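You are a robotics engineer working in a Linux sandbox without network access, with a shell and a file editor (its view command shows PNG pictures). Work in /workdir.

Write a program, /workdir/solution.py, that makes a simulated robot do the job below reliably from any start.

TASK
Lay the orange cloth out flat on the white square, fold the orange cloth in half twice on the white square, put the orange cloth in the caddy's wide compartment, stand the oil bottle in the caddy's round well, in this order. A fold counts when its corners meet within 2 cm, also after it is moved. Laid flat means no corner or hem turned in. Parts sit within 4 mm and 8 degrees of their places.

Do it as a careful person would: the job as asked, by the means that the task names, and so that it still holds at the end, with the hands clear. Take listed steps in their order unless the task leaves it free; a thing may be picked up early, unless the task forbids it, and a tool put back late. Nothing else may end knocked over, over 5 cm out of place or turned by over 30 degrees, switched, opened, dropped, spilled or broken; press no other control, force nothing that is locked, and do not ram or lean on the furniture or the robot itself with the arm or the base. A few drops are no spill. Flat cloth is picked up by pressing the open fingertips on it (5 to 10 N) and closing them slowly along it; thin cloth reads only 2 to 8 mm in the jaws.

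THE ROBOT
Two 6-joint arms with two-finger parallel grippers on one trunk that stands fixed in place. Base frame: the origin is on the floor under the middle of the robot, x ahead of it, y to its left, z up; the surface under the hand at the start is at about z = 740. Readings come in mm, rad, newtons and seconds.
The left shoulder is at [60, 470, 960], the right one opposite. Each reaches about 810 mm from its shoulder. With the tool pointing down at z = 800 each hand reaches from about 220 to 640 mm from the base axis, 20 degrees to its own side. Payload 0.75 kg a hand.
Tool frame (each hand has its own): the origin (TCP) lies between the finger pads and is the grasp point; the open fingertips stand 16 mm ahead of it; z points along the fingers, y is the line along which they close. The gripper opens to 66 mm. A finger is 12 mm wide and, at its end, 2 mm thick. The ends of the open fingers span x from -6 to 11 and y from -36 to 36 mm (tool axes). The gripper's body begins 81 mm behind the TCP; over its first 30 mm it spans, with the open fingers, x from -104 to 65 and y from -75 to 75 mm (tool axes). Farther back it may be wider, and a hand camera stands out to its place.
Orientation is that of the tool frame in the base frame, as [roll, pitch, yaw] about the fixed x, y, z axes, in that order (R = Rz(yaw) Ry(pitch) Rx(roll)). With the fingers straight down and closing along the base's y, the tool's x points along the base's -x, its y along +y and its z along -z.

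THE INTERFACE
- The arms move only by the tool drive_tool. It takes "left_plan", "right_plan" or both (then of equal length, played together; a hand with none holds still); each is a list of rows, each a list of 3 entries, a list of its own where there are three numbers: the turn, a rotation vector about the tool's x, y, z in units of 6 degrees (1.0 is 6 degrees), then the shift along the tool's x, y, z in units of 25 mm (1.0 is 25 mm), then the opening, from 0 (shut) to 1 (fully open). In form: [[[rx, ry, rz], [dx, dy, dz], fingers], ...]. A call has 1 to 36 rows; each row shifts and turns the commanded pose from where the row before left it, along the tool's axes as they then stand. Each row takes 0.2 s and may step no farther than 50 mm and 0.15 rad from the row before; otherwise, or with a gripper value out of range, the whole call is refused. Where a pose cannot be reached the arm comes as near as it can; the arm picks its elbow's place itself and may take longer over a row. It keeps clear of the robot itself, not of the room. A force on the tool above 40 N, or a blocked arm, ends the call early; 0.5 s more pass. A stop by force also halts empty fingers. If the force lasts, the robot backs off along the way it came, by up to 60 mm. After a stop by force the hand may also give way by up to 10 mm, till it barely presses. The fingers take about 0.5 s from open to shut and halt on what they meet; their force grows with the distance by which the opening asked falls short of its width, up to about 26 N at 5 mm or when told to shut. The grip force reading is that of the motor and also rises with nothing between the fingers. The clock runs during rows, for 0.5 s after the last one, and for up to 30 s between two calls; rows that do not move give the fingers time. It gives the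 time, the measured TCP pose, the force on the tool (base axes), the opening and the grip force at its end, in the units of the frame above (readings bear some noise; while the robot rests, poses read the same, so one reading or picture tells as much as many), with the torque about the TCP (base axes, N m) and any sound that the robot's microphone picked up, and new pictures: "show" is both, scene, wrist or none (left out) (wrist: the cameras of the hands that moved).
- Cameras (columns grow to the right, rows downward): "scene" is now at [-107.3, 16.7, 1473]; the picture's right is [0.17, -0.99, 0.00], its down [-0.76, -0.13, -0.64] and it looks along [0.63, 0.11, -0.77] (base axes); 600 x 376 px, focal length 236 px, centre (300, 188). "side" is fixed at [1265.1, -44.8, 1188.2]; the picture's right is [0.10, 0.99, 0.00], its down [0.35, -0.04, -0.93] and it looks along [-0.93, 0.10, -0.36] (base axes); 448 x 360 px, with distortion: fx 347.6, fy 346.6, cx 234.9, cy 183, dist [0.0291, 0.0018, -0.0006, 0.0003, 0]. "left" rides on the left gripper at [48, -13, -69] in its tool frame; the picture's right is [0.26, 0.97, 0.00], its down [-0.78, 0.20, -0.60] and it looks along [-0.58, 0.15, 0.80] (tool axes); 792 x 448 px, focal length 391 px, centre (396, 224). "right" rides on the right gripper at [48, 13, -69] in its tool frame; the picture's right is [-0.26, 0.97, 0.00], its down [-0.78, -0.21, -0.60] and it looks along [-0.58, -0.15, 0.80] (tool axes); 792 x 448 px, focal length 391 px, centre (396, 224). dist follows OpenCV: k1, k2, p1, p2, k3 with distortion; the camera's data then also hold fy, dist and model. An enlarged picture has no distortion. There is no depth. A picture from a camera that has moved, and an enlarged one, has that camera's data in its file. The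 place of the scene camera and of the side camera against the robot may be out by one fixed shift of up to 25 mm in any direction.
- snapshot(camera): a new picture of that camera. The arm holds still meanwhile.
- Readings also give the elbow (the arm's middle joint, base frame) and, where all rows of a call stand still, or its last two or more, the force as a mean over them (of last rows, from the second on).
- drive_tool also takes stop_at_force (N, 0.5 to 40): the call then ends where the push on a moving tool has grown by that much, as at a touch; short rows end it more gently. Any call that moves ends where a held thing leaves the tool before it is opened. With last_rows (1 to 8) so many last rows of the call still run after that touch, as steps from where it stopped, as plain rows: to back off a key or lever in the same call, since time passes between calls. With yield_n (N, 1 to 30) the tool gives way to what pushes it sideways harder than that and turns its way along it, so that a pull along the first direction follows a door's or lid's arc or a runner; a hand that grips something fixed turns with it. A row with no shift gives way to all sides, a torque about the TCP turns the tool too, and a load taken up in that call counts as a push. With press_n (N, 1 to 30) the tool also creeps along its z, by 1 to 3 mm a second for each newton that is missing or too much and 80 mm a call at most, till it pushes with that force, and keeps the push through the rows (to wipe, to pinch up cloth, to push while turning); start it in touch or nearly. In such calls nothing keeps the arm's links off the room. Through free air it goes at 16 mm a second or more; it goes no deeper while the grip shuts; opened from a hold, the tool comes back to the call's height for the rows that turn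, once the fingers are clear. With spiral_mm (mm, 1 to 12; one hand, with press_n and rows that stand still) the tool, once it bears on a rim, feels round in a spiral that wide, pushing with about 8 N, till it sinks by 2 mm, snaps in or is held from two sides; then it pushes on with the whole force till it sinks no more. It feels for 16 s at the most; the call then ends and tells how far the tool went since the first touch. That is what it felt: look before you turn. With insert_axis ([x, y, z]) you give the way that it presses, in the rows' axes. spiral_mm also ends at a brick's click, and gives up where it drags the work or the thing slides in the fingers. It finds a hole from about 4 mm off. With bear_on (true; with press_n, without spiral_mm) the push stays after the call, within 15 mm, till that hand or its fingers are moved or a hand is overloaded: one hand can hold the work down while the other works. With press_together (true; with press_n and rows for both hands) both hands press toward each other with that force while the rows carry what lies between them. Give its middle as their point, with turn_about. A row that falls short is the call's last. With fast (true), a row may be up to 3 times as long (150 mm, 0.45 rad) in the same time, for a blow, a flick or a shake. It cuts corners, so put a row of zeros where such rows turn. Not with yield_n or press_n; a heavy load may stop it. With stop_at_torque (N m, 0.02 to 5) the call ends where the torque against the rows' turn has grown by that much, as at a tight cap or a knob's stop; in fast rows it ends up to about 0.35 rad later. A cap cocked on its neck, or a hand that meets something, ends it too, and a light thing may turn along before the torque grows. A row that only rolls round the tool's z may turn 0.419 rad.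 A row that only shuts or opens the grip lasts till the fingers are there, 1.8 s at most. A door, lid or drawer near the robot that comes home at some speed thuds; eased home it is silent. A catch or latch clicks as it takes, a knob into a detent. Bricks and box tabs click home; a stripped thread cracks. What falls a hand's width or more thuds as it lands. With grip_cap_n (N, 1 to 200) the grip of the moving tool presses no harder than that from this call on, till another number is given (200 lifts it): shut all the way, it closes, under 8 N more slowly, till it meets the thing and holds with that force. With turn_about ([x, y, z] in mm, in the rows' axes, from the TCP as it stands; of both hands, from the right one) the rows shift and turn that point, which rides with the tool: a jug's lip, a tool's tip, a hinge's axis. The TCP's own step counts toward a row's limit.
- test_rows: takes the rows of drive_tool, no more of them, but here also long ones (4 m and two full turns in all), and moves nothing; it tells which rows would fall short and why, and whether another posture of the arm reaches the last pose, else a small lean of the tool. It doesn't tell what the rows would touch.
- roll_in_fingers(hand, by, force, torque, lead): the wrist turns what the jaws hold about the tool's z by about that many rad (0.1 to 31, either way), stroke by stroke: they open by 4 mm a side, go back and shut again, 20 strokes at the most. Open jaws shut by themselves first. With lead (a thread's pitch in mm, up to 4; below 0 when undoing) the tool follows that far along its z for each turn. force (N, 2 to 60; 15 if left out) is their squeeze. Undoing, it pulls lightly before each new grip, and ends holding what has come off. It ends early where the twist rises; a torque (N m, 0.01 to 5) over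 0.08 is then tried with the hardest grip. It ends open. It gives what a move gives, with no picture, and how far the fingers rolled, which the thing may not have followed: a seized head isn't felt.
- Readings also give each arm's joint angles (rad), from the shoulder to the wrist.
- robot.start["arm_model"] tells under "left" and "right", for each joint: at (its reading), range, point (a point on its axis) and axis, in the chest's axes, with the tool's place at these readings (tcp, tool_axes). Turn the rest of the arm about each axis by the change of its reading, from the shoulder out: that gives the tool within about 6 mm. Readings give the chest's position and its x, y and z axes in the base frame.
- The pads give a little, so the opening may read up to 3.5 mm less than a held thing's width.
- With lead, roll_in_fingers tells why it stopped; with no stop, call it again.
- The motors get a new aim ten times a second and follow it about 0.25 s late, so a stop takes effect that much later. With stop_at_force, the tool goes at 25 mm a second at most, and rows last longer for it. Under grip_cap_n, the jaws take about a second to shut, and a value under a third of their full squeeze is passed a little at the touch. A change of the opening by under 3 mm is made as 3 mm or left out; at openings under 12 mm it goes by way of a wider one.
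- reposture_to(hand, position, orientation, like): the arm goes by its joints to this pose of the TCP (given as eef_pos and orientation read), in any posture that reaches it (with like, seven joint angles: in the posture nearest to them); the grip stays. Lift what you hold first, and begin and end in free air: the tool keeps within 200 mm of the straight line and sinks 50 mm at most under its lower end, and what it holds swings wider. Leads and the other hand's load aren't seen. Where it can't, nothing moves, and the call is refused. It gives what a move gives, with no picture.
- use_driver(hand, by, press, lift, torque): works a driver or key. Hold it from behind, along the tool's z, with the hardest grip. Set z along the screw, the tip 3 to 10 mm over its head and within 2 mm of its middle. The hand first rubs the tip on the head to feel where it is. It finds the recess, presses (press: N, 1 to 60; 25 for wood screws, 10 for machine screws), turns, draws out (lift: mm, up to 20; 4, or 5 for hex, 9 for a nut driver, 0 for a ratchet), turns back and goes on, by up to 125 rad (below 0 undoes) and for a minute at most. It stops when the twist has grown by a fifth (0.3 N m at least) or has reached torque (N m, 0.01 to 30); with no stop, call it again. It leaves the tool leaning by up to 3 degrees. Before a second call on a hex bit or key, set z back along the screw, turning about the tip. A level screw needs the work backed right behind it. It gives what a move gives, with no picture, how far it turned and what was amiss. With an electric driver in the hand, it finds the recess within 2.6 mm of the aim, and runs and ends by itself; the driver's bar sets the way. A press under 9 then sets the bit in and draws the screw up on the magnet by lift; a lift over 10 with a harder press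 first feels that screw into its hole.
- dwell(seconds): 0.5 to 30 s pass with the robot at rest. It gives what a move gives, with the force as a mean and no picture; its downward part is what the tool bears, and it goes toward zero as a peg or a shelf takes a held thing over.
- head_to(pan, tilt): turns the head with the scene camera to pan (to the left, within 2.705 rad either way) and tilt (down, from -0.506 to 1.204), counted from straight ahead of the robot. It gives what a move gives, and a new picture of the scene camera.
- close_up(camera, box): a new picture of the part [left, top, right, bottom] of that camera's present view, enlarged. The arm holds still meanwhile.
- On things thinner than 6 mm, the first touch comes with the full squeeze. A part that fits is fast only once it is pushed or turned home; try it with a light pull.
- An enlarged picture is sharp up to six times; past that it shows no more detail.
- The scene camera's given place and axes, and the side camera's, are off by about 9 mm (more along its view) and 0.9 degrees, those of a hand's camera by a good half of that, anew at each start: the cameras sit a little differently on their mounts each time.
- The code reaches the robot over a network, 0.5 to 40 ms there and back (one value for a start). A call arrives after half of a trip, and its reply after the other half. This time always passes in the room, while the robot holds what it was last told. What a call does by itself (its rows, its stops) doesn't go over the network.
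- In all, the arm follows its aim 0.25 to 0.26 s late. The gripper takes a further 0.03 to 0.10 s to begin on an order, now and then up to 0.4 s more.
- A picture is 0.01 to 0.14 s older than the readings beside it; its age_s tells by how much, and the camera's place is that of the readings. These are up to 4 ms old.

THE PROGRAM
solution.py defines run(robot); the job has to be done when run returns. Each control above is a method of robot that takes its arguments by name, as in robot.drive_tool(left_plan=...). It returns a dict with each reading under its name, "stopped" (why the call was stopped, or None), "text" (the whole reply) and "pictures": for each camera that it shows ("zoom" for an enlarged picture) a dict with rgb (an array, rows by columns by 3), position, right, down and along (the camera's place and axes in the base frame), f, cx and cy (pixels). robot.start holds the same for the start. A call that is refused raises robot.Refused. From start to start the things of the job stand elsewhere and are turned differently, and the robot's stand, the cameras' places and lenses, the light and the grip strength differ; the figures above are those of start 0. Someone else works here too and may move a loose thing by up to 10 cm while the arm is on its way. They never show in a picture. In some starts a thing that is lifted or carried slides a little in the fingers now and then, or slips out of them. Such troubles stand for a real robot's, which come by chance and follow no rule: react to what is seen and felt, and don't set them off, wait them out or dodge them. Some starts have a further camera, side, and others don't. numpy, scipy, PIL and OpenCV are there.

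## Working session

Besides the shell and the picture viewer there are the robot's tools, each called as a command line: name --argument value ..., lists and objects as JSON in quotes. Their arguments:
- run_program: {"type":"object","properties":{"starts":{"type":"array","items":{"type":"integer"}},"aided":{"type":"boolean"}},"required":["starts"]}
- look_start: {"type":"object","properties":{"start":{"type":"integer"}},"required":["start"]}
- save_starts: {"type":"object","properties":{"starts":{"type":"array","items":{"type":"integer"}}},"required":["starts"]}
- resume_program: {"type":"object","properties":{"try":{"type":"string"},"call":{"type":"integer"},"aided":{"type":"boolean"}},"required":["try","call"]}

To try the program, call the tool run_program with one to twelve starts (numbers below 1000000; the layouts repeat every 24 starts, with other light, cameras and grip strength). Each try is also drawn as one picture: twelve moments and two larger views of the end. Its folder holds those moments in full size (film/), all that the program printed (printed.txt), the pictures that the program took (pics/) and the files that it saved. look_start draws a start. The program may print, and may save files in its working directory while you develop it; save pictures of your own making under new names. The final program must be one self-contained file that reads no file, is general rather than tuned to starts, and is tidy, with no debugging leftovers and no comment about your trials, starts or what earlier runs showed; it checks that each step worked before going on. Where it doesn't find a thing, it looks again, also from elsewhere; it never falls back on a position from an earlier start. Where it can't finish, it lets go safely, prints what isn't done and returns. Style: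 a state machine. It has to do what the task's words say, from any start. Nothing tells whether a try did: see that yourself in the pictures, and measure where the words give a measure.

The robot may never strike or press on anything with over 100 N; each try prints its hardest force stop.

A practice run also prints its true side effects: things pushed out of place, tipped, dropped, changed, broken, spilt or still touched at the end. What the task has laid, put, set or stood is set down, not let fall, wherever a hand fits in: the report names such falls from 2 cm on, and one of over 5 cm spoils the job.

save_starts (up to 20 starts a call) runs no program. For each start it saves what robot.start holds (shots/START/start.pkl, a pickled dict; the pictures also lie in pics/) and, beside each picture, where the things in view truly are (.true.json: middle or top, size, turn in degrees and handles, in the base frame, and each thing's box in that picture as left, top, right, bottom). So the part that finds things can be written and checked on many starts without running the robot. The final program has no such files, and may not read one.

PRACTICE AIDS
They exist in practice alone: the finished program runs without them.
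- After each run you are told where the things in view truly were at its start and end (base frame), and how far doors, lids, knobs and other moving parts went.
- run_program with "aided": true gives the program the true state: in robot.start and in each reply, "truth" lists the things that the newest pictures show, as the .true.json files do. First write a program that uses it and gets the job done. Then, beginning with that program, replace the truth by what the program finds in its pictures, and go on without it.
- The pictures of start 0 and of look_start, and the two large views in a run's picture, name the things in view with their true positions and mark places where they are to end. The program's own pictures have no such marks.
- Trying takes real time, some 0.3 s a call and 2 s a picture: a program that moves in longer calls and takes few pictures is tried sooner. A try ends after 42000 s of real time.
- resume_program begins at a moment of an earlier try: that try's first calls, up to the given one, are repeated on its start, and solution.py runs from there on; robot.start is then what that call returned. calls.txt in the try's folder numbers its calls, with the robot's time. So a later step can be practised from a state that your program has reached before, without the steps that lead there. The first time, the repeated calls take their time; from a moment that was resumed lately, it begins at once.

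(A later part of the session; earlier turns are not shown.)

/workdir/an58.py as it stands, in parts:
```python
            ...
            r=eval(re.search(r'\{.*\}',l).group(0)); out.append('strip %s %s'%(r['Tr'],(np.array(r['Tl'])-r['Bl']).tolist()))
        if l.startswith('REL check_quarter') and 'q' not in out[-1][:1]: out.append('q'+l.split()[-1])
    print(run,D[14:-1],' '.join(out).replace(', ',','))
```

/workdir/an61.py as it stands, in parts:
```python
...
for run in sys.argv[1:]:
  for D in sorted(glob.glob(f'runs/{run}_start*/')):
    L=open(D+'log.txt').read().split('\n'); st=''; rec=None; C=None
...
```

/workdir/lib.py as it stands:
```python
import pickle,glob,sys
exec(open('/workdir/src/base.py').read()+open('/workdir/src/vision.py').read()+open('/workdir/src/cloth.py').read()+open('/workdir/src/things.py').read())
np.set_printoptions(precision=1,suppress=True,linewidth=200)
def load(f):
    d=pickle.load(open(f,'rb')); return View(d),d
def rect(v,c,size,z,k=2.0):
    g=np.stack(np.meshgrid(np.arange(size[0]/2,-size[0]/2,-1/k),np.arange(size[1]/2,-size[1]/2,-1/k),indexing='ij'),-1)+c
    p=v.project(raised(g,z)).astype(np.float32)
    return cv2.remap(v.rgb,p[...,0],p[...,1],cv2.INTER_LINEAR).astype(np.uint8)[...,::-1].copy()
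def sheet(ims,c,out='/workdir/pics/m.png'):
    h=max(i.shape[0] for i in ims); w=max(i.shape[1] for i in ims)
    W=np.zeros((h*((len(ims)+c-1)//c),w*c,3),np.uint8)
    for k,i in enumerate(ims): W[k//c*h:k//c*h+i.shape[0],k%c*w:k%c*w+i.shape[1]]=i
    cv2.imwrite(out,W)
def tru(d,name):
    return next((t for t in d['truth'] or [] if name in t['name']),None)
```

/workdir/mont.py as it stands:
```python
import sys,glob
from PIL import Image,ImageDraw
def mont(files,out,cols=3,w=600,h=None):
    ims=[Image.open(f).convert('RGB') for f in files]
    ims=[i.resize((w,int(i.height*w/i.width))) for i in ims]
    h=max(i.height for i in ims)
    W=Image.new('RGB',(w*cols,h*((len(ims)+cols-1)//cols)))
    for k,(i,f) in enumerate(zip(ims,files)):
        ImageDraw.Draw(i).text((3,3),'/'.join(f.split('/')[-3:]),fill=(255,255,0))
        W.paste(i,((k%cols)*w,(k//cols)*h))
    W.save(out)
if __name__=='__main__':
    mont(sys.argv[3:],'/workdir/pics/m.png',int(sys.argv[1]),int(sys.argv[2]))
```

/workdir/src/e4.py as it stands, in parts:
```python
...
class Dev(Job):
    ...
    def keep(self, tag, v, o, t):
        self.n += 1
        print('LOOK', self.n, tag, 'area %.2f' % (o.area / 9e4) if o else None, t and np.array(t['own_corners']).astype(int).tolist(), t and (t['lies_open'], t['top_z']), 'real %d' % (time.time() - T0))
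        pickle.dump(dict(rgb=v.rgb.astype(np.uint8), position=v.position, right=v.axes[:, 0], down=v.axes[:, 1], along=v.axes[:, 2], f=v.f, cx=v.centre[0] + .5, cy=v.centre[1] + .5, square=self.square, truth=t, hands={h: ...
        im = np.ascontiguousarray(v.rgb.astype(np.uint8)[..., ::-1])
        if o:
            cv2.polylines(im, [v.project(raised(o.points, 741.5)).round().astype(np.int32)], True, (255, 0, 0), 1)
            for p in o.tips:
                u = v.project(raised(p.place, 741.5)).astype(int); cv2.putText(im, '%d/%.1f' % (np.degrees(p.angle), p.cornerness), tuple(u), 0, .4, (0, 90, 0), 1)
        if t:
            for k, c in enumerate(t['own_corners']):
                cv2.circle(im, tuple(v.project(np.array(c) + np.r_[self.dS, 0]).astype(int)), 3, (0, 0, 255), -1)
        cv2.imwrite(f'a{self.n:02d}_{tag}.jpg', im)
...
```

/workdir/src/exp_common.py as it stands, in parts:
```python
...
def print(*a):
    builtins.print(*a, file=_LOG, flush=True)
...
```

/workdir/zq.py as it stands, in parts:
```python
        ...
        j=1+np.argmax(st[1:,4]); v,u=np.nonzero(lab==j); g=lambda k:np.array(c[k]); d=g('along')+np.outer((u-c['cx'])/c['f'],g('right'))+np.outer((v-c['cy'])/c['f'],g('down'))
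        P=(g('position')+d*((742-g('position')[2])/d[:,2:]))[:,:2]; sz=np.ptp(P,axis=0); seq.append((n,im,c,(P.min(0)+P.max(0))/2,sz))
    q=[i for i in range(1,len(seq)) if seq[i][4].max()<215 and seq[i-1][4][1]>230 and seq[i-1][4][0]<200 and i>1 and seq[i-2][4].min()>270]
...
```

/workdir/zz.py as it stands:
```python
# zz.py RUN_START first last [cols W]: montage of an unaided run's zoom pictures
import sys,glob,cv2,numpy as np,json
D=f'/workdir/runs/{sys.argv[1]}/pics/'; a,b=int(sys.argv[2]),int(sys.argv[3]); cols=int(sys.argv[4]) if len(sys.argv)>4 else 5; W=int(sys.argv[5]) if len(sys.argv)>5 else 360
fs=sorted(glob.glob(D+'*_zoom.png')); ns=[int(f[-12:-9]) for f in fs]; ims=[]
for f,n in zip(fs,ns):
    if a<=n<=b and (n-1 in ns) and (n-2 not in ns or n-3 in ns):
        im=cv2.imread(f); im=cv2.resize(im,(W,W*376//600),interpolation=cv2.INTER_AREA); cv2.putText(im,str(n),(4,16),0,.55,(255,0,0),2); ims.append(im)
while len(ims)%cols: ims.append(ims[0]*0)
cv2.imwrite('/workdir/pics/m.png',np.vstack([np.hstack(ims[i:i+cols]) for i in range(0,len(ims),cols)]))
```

View /workdir/pics/m.png

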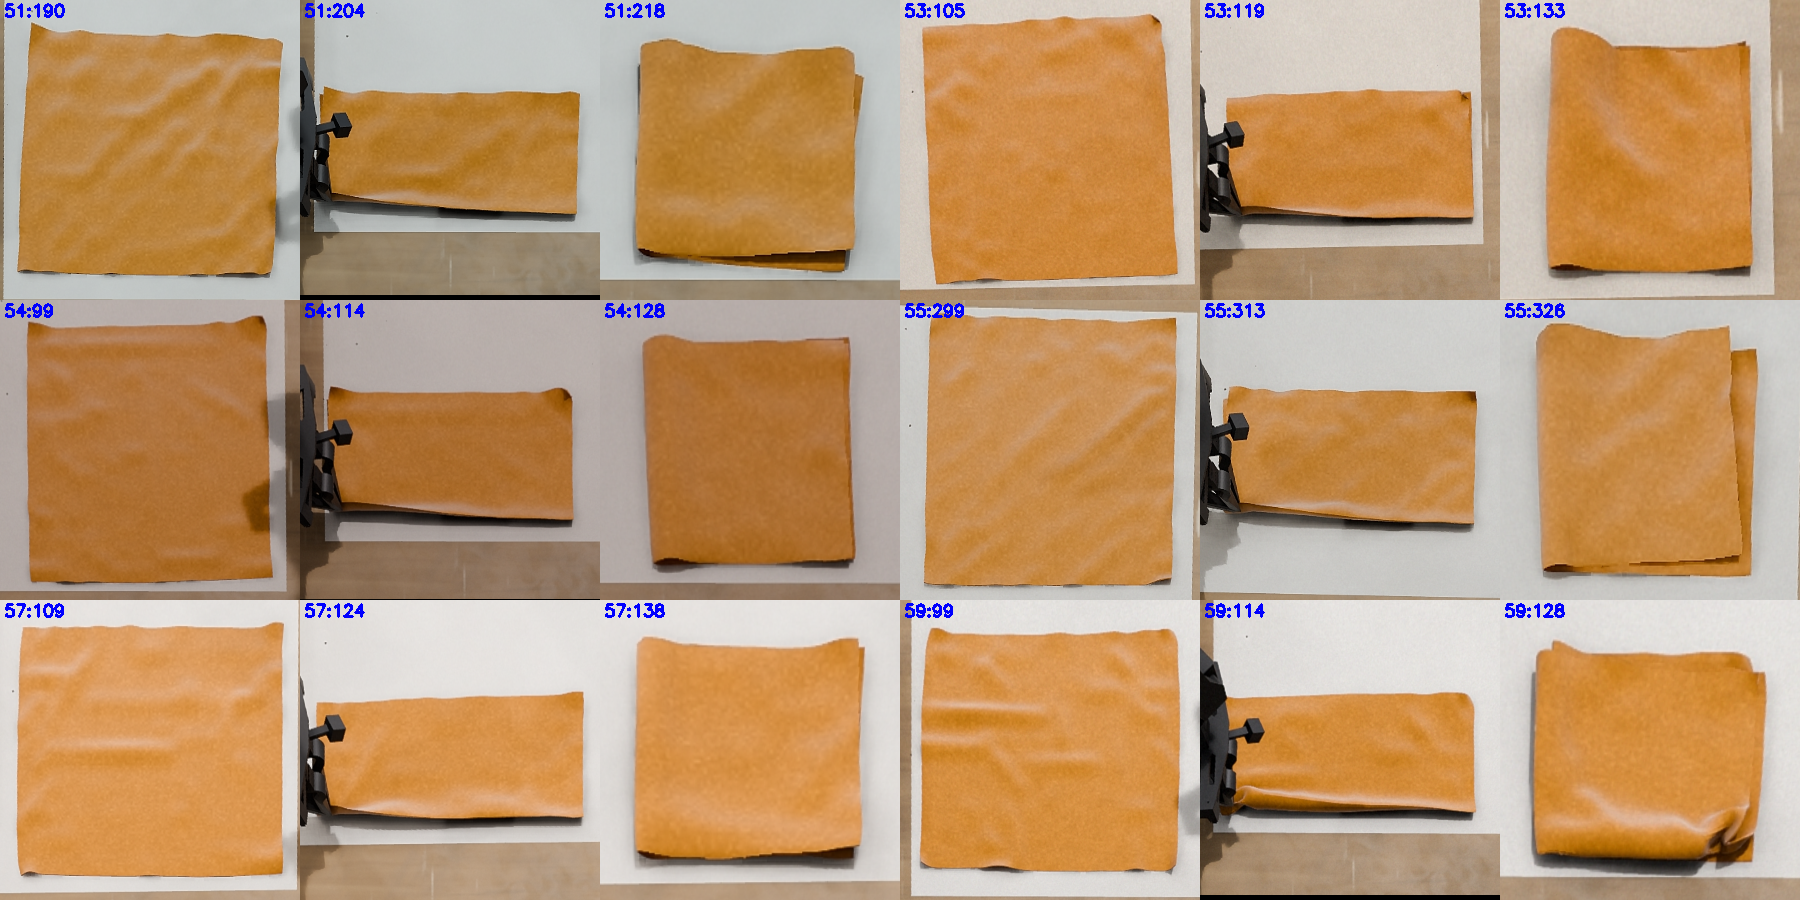

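```bash
cd /workdir && cat zs.sh; P=wside W=450 ./zs.sh 057
```

```text
#!/bin/sh
cd /workdir; python3 - "$@" <<'P'
from lib import *
import os
ims=[]; W=int(os.environ.get('W',450))
for r in sys.argv[1:]:
  for f in sorted(glob.glob(f'runs/{r}*/a*{os.environ.get("P","_z")}*.jpg')):
    i=cv2.imread(f); q=min(W/i.shape[1],.66*W/i.shape[0]); i=cv2.resize(i,None,fx=q,fy=q,interpolation=cv2.INTER_AREA); cv2.putText(i,f[5:8]+f[14:].replace('/',' ')[:-4],(2,12),0,.45,(255,0,0),1); ims.append(i)
sheet(ims,min(len(ims),1800//W))
P
```

View /workdir/pics/m.png

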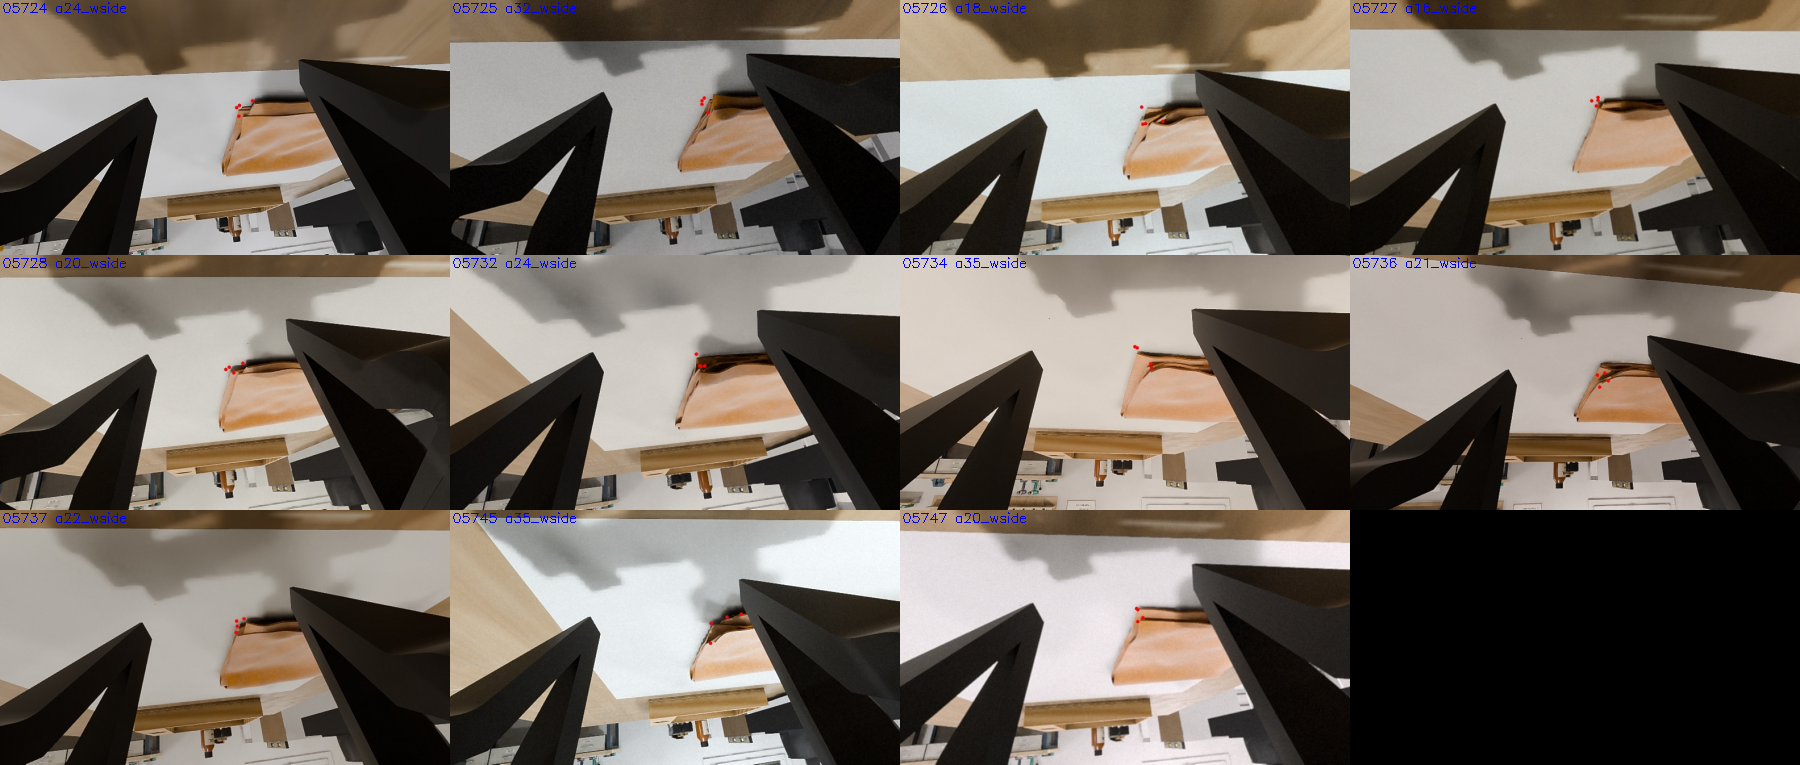

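```bash
cd /workdir && cat lib.py; cat > an63.py <<'EOF'
# an63.py: rectified crops of the corner stack with truth, sorted by spread
from lib import *
import re
cases=[]
for run in sys.argv[1:] or ('044','045','050','056','057'):
  for D in sorted(glob.glob(f'runs/{run}_start*/')):
    fs=sorted(glob.glob(D+'v*_quarter_z.pkl'))
    if not fs: continue
    d=pickle.load(open(fs[0],'rb'))
    L=[l for l in open(D+'log.txt') if l.startswith('REL check_quarter')]
    rel=eval(L[0][L[0].index('{'):L[0].index('}')+1]); mx=int(L[0].split()[-1])
    if mx>60: continue
    cases.append((mx,D[5:8]+':'+D[14:-1],d,rel))
cases.sort(key=lambda c:c[0]); pickle.dump(cases,open('quarters.pkl','wb')); ims=[]
for mx,name,d,rel in cases:
    C=np.array(d['truth']['own_corners'])+np.r_[d['dS'],0]; M=C.mean(0)+[-14,10,0]; a=np.linspace(38,-38,180)
    X,Y=np.meshgrid(a+M[0],a+M[1],indexing='ij'); q=np.stack([X,Y,X*0+745],-1)-d['position']
    pr=lambda q:(d['cx']-.5+d['f']*(q@d['right'])/(q@d['along']),d['cy']-.5+d['f']*(q@d['down'])/(q@d['along']))
    u,v=pr(q); r=cv2.remap(np.ascontiguousarray(d['rgb'][...,::-1]),u.astype(np.float32),v.astype(np.float32),cv2.INTER_CUBIC)
    cv2.putText(r,f'{name} {mx}',(2,12),0,.42,(255,0,0),1)
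    for i,k in enumerate(('Tr','Tl','Bl')): cv2.putText(r,'%d %d %d'%tuple(rel[k]),(2,150+13*i),0,.4,(0,0,0),1)
    ims.append(r)
sheet(ims,10); print(len(ims))
EOF
python3 an63.py
```

```text
import pickle,glob,sys
exec(open('/workdir/src/base.py').read()+open('/workdir/src/vision.py').read()+open('/workdir/src/cloth.py').read()+open('/workdir/src/things.py').read())
np.set_printoptions(precision=1,suppress=True,linewidth=200)
def load(f):
    d=pickle.load(open(f,'rb')); return View(d),d
def rect(v,c,size,z,k=2.0):
    g=np.stack(np.meshgrid(np.arange(size[0]/2,-size[0]/2,-1/k),np.arange(size[1]/2,-size[1]/2,-1/k),indexing='ij'),-1)+c
    p=v.project(raised(g,z)).astype(np.float32)
    return cv2.remap(v.rgb,p[...,0],p[...,1],cv2.INTER_LINEAR).astype(np.uint8)[...,::-1].copy()
def sheet(ims,c,out='/workdir/pics/m.png'):
    h=max(i.shape[0] for i in ims); w=max(i.shape[1] for i in ims)
    W=np.zeros((h*((len(ims)+c-1)//c),w*c,3),np.uint8)
    for k,i in enumerate(ims): W[k//c*h:k//c*h+i.shape[0],k%c*w:k%c*w+i.shape[1]]=i
    cv2.imwrite(out,W)
def tru(d,name):
    return next((t for t in d['truth'] or [] if name in t['name']),None)
53
```

View /workdir/pics/m.png

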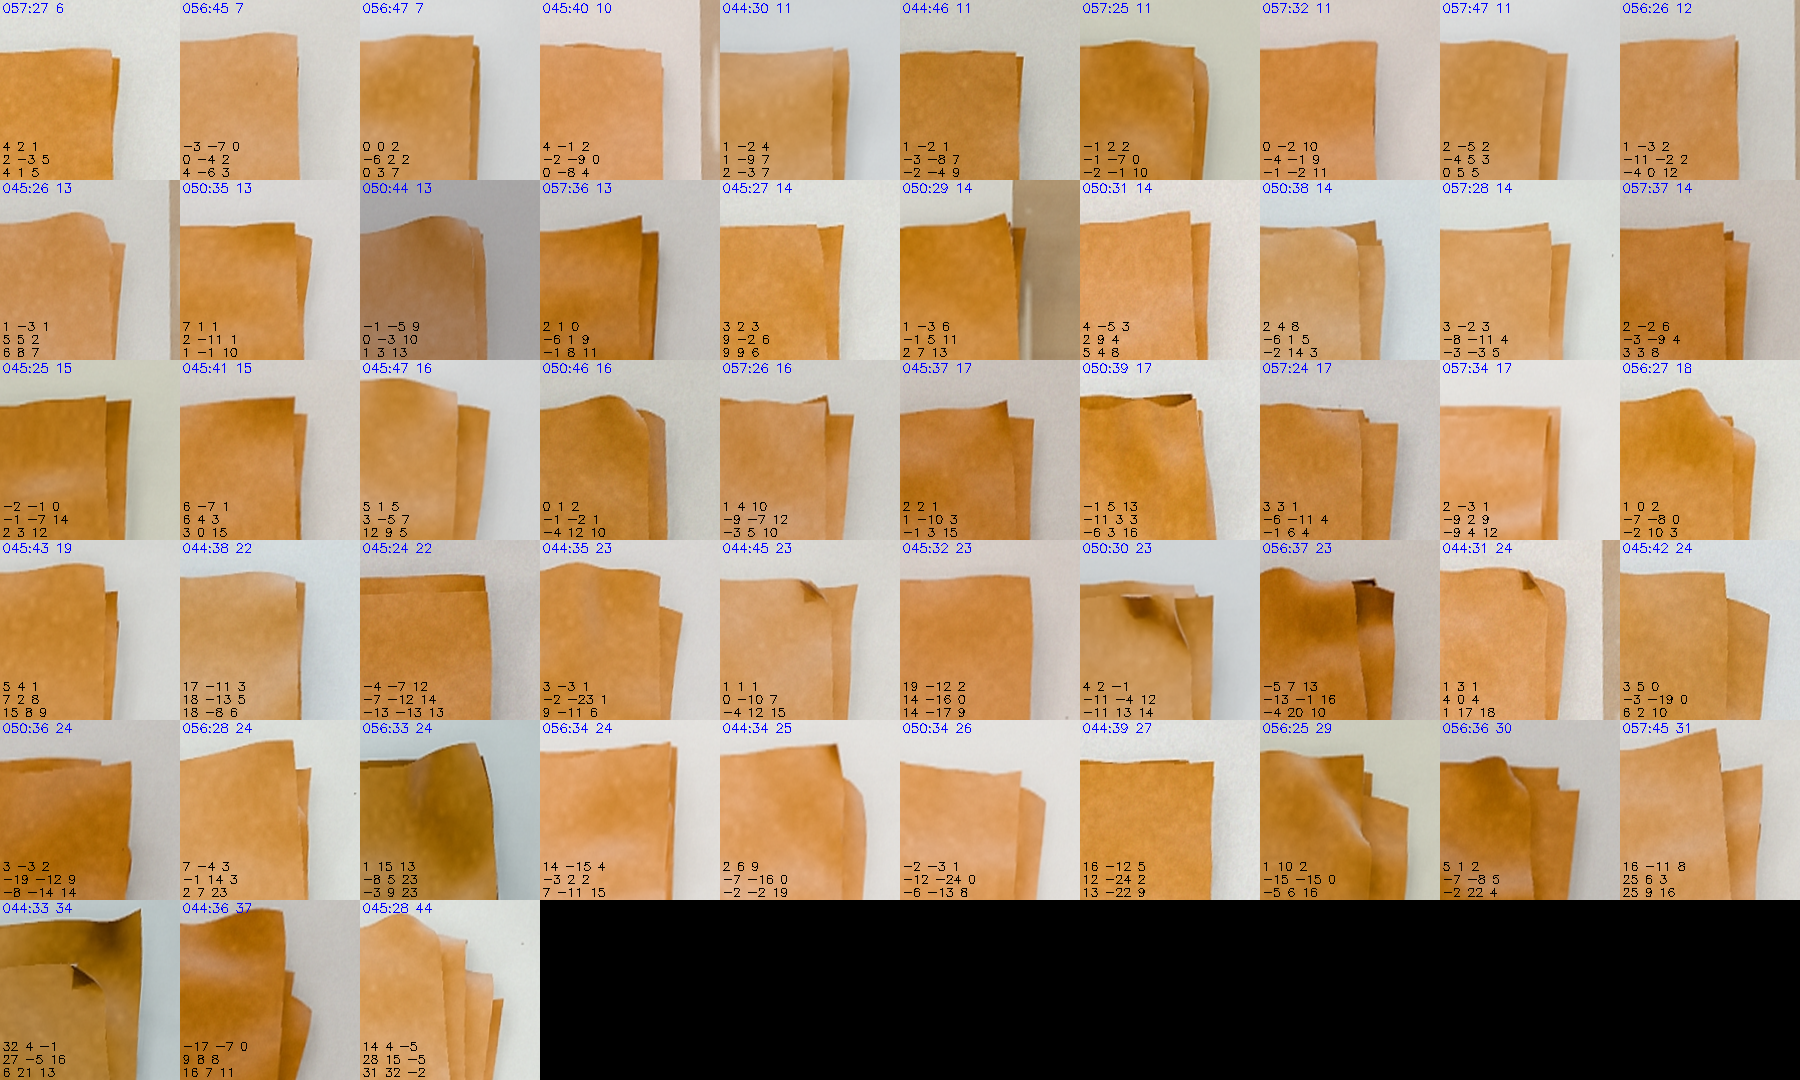

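```bash
cd /workdir
cat > an64.py <<'EOF'
# an64.py RUNS: rectified triangle states with true corners
from lib import *
ims=[]
for run in sys.argv[1:]:
  for D in sorted(glob.glob(f'runs/{run}_start*/')):
    fs=sorted(glob.glob(D+'v*_take_apex.pkl'))
    if not fs: continue
    v,d=load(fs[0]); C=np.array(d['truth']['own_corners'])+np.r_[d['dS'],0]; A=d['hands']['right'][0]
    c=np.array([A[0]-110,A[1]+200]); k=.6; r=rect(v,c,(340,500),742,k)
    for p in C: cv2.circle(r,(int(k*(250-(p[1]-c[1]))),int(k*(170-(p[0]-c[0])))),3,(0,0,255),-1)
    cv2.putText(r,D[5:8]+':'+D[14:-1]+' x%d y%d'%(A[0],A[1]),(2,12),0,.42,(255,0,0),1); ims.append(r)
sheet(ims,6)
EOF
python3 an64.py 057 058 050
```

```text
(no output)
```

View /workdir/pics/m.png

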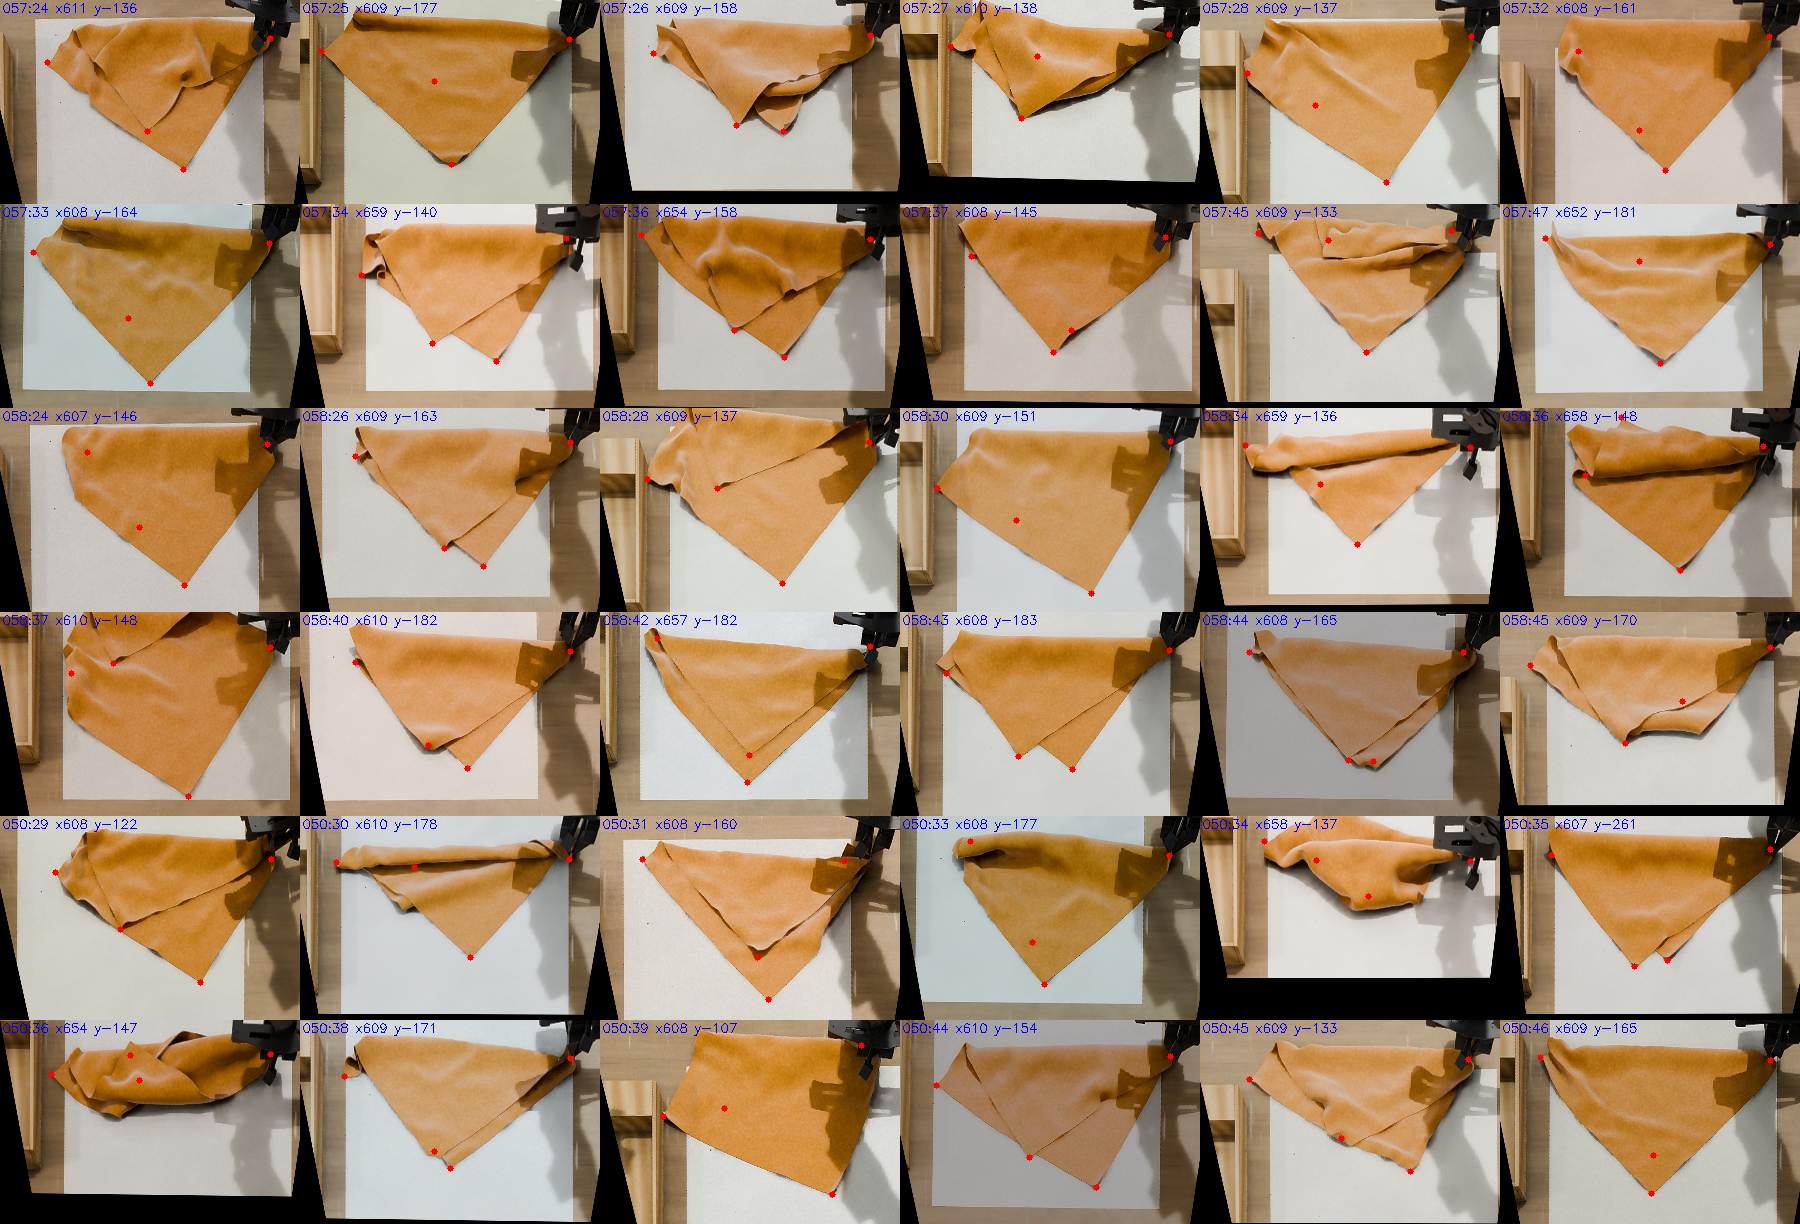

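```bash
cd /workdir && python3 zz.py 059_start52 0 400 6 300 && cp pics/m.png pics/m1.png && python3 zz.py 059_start50 0 400 6 300 && python3 -c "
import cv2,numpy as np
cv2.imwrite('pics/m.png',np.vstack([cv2.imread('pics/m1.png'),cv2.imread('pics/m.png')]))"
```

```text
(no output)
```

View /workdir/pics/m.png

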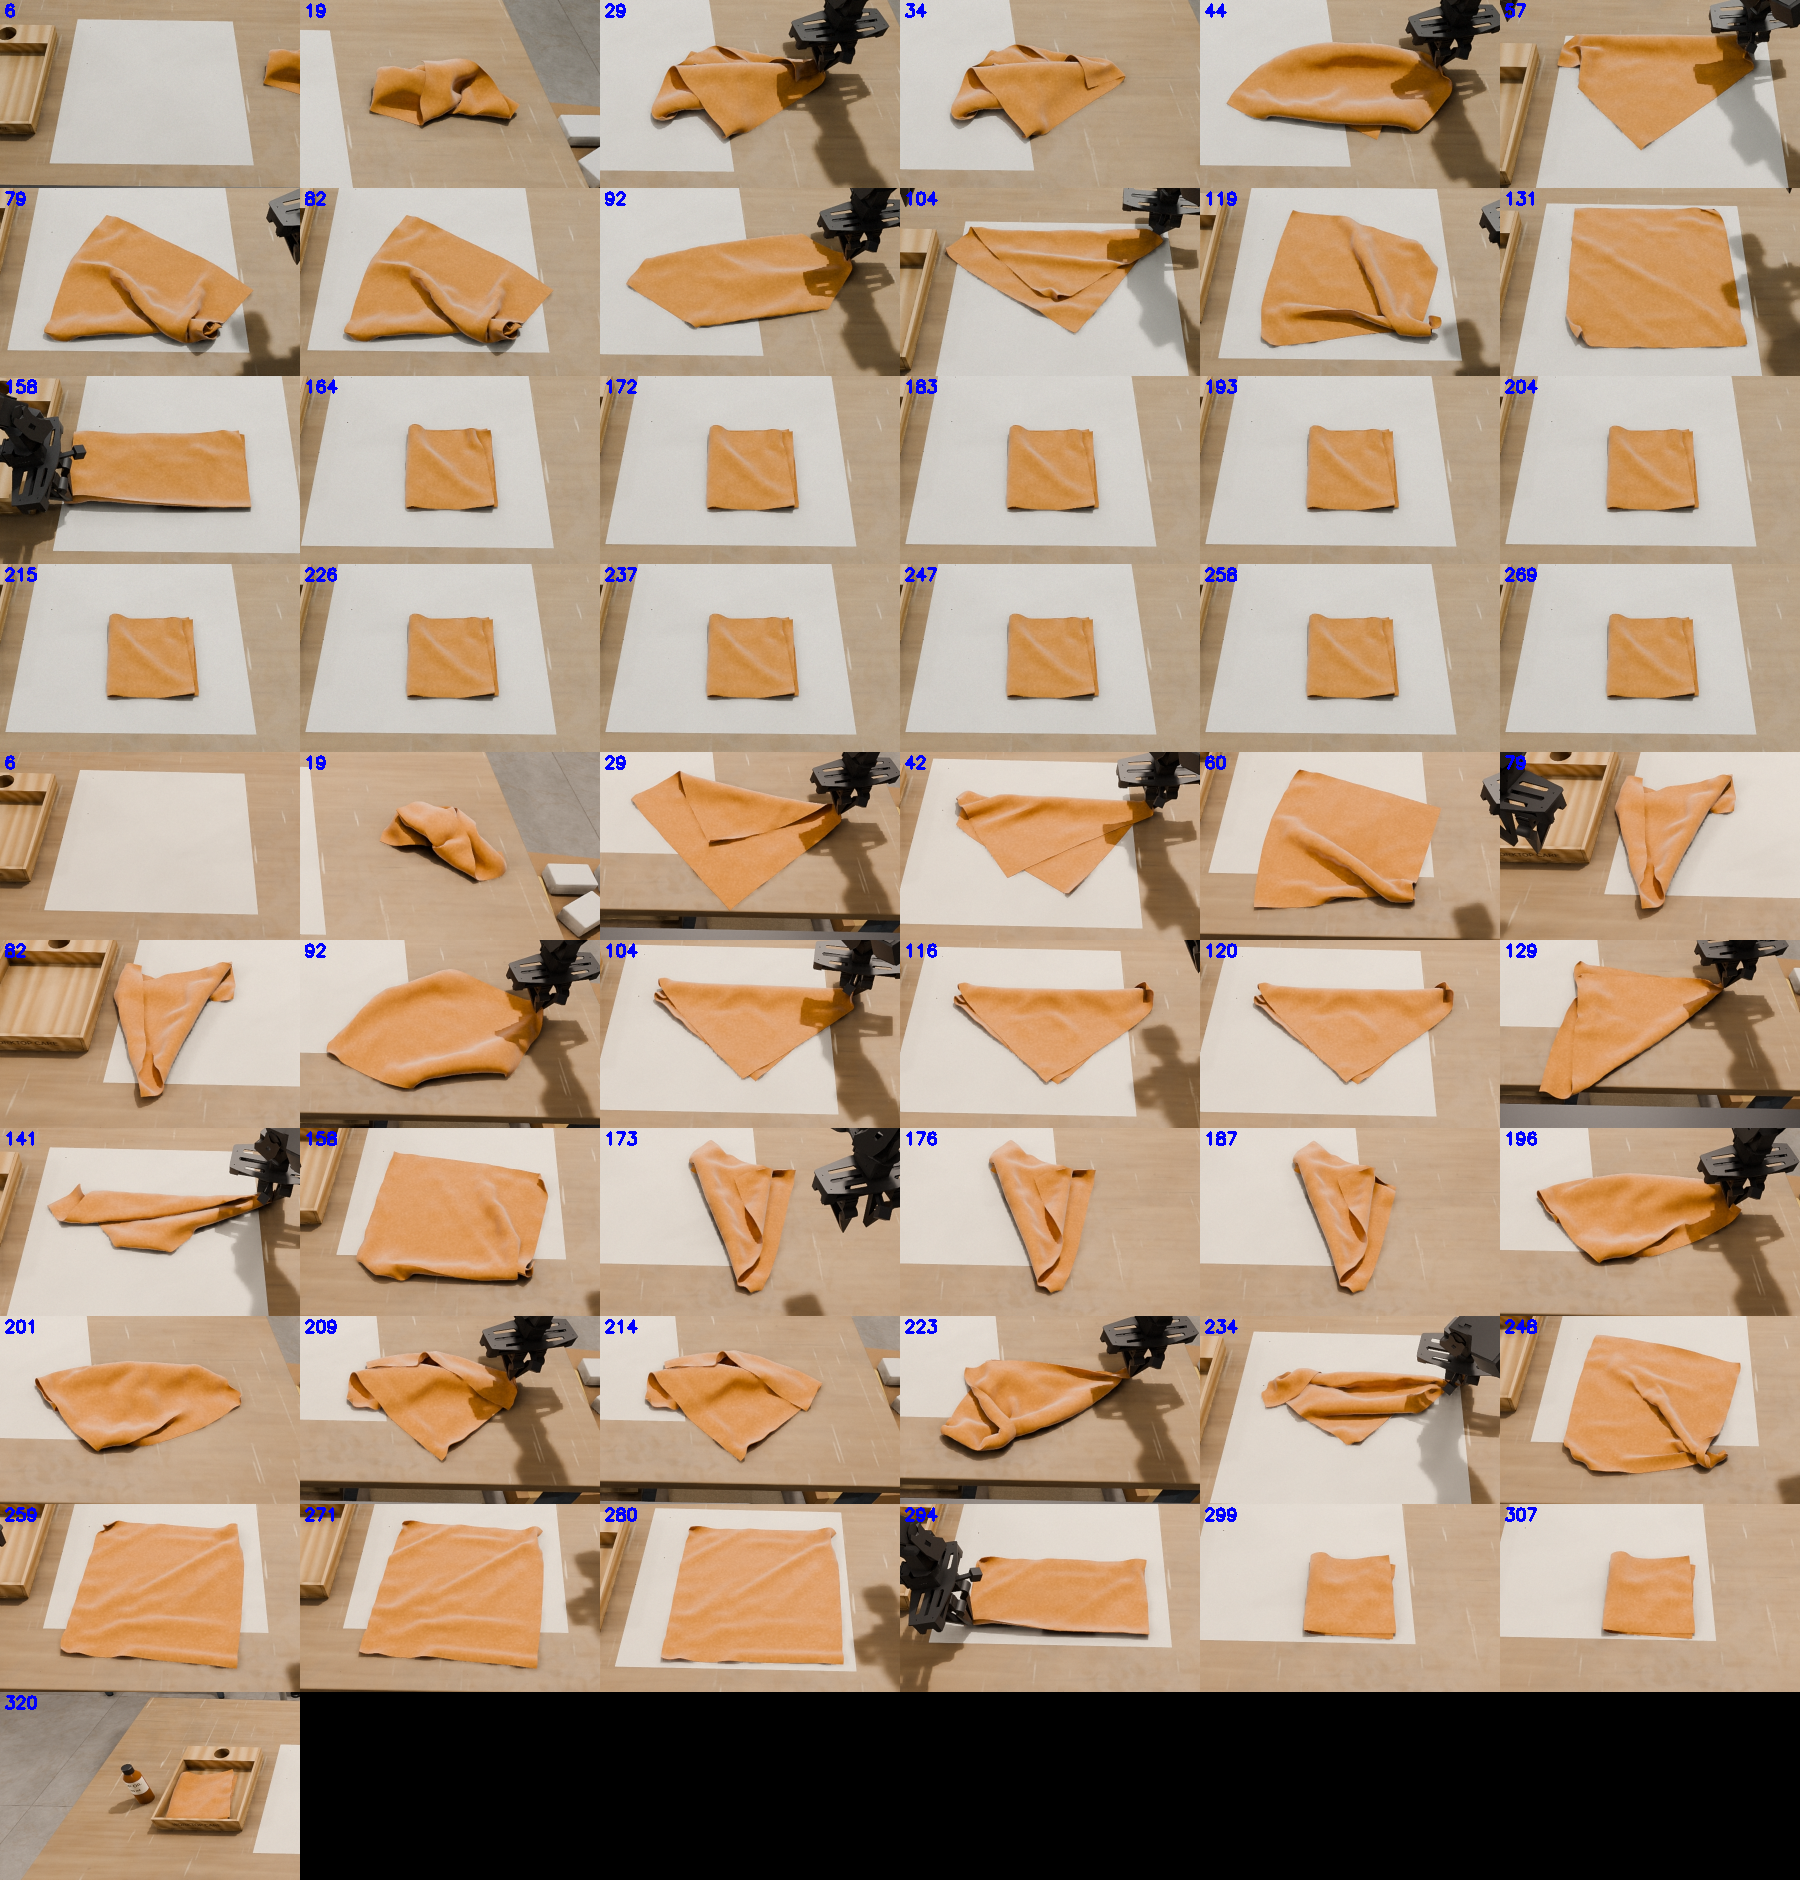

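```bash
cd /workdir && sed -n 140,165p runs/059_start52/calls.txt | tr '\n' ';'; echo; sed -n 196,232p runs/059_start52/calls.txt | tr '\n' ';'; python3 mont.py 2 800 runs/059_start52/film/09_293s.png runs/059_start52/film/10_349s.png; sed -n '/^class Arms/,$p' src/base.py
```

```text
140 277.6 s close_up;141 277.7 s close_up;142 277.8 s close_up;143 282.0 s drive_tool;144 283.2 s drive_tool;145 284.5 s drive_tool;146 285.4 s drive_tool;147 287.4 s drive_tool;148 289.2 s drive_tool;149 292.8 s drive_tool;150 292.8 s close_up;151 292.9 s close_up;152 293.0 s close_up;153 297.2 s drive_tool;154 298.3 s drive_tool;155 299.8 s drive_tool;156 300.7 s drive_tool;157 302.7 s drive_tool;158 304.4 s drive_tool;159 307.9 s drive_tool;160 308.0 s close_up;161 308.1 s close_up;162 308.1 s close_up;163 312.4 s drive_tool;164 313.5 s drive_tool;165 314.9 s drive_tool;
196 362.1 s drive_tool;197 364.1 s drive_tool;198 365.8 s drive_tool;199 369.6 s drive_tool;200 369.6 s close_up;201 369.7 s close_up;202 369.8 s close_up;203 374.0 s drive_tool;204 375.1 s drive_tool;205 376.5 s drive_tool;206 377.2 s drive_tool;207 379.1 s drive_tool;208 380.9 s drive_tool;209 384.6 s drive_tool;210 384.7 s close_up;211 384.8 s close_up;212 384.8 s close_up;213 389.1 s drive_tool;214 390.2 s drive_tool;215 391.5 s drive_tool;216 392.3 s drive_tool;217 394.2 s drive_tool;218 396.0 s drive_tool;219 399.7 s drive_tool;220 399.7 s close_up;221 399.8 s close_up;222 399.9 s close_up;223 404.1 s drive_tool;224 405.2 s drive_tool;225 406.6 s drive_tool;226 407.3 s drive_tool;227 409.3 s drive_tool;228 411.0 s drive_tool;229 414.8 s drive_tool;230 414.8 s close_up;231 414.9 s close_up;232 414.9 s close_up;class Arms:
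    """Drives both hands to true poses, allowing for the joints' offsets, sag and friction."""

    def __init__(self, robot):
        self.robot = robot
        self.last = robot.start
        self.offsets = {hand: np.zeros(6) for hand in HANDS}
        self.trend = {hand: np.zeros(6) for hand in HANDS}
        self.opening = {hand: self.width(hand) if self.width(hand) > 12 else 0.0 for hand in HANDS}
        self.sent, self.aims, self.unsure = {}, {}, set()
        for hand in HANDS:
            self.take_over(hand)

    def take_over(self, hand):
        """Rows are relative to the robot's own command; this makes that command known, as after a stop."""
        tip, axes = self.pose(hand)
        self.trend[hand] = np.zeros(6)
        for retreat in (0.0, 20.0):
            self.aims[hand] = tip + retreat * unit(SHOULDER[hand] - tip), axes
            self.sent[hand] = sent_tip, sent_axes = self.command(hand, self.aims[hand], self.trend[hand], 0.0)
            try:
                self.last = self.robot.reposture_to(
                    hand=hand, position=(sent_tip - TCP_TO_TIP * sent_axes[:, 2]).tolist(),
                    orientation=Rotation.from_matrix(sent_axes).as_euler("xyz").tolist(), like=self.last[hand + "_joint angles"])
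                self.unsure.discard(hand)
                return
            except self.robot.Refused:
                continue
        self.sent[hand], self.aims[hand] = self.reading(hand), self.pose(hand)
        self.unsure.add(hand)

    def command(self, hand, pose, trend, push):
        """What the robot has to be told for the tool to come to rest in this true pose."""
        lines = joint_lines(hand, *pose)
        return displaced(lines, -self.offsets[hand] - joint_lag(lines, *pose, trend, push), *pose)

    def reading(self, hand):
        axes = Rotation.from_euler("xyz", self.last[hand + "_orientation"]).as_matrix()
        return np.array(self.last[hand + "_eef_pos"]) + TCP_TO_TIP * axes[:, 2], axes

    def pose(self, hand):
        reading = self.reading(hand)
        return displaced(joint_lines(hand, *reading), self.offsets[hand], *reading)

    def aim(self, hand):
        return self.aims[hand]

    def miss(self, hand):
        return self.pose(hand)[0] - self.aims[hand][0]

    def width(self, hand):
        return self.last[hand + "_grip_width"]

    def rows(self, hand, track):
        """The rows for a track, the command and trend that they end with, and whether they fell behind."""
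        rows, behind = [], False
        (tip, axes), before, trend = self.sent[hand], self.aims[hand], self.trend[hand]
        for *wanted, opening, push in track:
            lines = joint_lines(hand, *wanted)
            trend = np.clip(trend + joint_turns(lines, before, wanted) / REVERSAL, -1, 1)
            if push:
                trend[1:3] = np.sign(levers(lines, wanted[0])[1:3])
            new_tip, new_axes = self.command(hand, wanted, trend, push)
            shift = axes.T @ (new_tip - TCP_TO_TIP * new_axes[:, 2] - tip + TCP_TO_TIP * axes[:, 2])
            turn = Rotation.from_matrix(axes.T @ new_axes).as_rotvec()
            behind = norm(shift) > 50.0 or norm(turn) > 0.152
            shift = shift * min(1.0, 49.5 / (norm(shift) + 1e-9)) * (norm(shift) > 0.02)
            turn = turn * min(1.0, 0.148 / (norm(turn) + 1e-9)) * (norm(turn) > 1e-4)
            rows.append([(np.degrees(turn) / 6).tolist(), (shift / 25).tolist(),
                         float(np.clip(opening / FULL_OPEN, 0, 1))])
            new_axes = axes @ spin(turn)
            tip, axes = tip + axes @ shift + TCP_TO_TIP * (new_axes[:, 2] - axes[:, 2]), new_axes
            before = wanted
        return rows, (tip, axes), trend, behind

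    def play(self, tracks, through_slips=True, **options):
        """Plays a (tip, axes, opening, downward push) for each row and hand. False if something cut it short.

        Thin cloth that settles in the jaws reads like a slip, so the caller checks whether it is really gone.
        """
        count = len(next(iter(tracks.values())))
        first, spare = 0, 3
        while first < count:
            plans = {hand: self.rows(hand, track[first:first + 36]) for hand, track in tracks.items()}
            if spare and count - first < 36 and any(plan[3] for plan in plans.values()):
                tracks = {hand: track + track[-1:] for hand, track in tracks.items()}
                count, spare = count + 1, spare - 1
                continue
            self.last = self.robot.drive_tool(**{hand + "_plan": plans[hand][0] for hand in plans}, **options)
            stopped = self.last["stopped"] or ""
            cut = bool(stopped) or "out of reach" in self.last["text"]
            for hand, (rows, end, trend, _) in plans.items():
                self.sent[hand], self.trend[hand], self.opening[hand] = end, trend, rows[-1][2] * FULL_OPEN
                self.aims[hand] = tracks[hand][first + len(rows) - 1][:2]
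            for hand in HANDS if cut else ():
                self.take_over(hand)
            slip = re.search(r"row (\d+).*left the tool", stopped)
            if cut and not (slip and through_slips):
                return False
            first += int(slip.group(1)) if slip else 36
        return True

    def move(self, paths, speed=220.0, push=0.0, **options):
        """Moves hands together through equally many waypoints (tip, axes, opening); None keeps a value."""
        now = {hand: (*self.aim(hand), self.opening[hand]) for hand in paths}
        tracks = {hand: [] for hand in paths}
        for points in zip(*paths.values()):
            goals, turns, count = {}, {}, 1.0
            for hand, point in zip(paths, points):
                tip, axes, opening = (old if new is None else new
                                      for old, new in zip(now[hand], (*point, None, None)))
                tip = tip - unit(tip - SHOULDER[hand]) * max(0.0, norm(tip - SHOULDER[hand]) - TIP_REACH)
                goals[hand] = (tip, within_reach(hand, tip, axes), opening)
                turns[hand] = swing_and_twist(hand, now[hand][:2], goals[hand][:2])
                count = max(count, norm(tip - now[hand][0]) / (0.2 * speed), norm(np.append(*turns[hand])) / 0.135)
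            for share in np.linspace(0, 1, int(np.ceil(count - 1e-6)) + 1)[1:]:
                for hand in paths:
                    tip = now[hand][0] + share * (goals[hand][0] - now[hand][0])
                    swing, twist = turns[hand]
                    axes = within_reach(hand, tip, spin(share * swing) @ now[hand][1] @ spin(share * twist * UP))
                    opening = goals[hand][2]
                    if opening > 12:
                        opening = max(12.0, now[hand][2] + share * (opening - now[hand][2]))
                    tracks[hand].append((tip, axes, opening, push))
            now = goals
        return self.play(tracks, **options)

    def rest(self, hands, rows=1, **options):
        return self.play({hand: [(*self.aim(hand), self.opening[hand], 0.0)] * rows for hand in hands}, **options)
```

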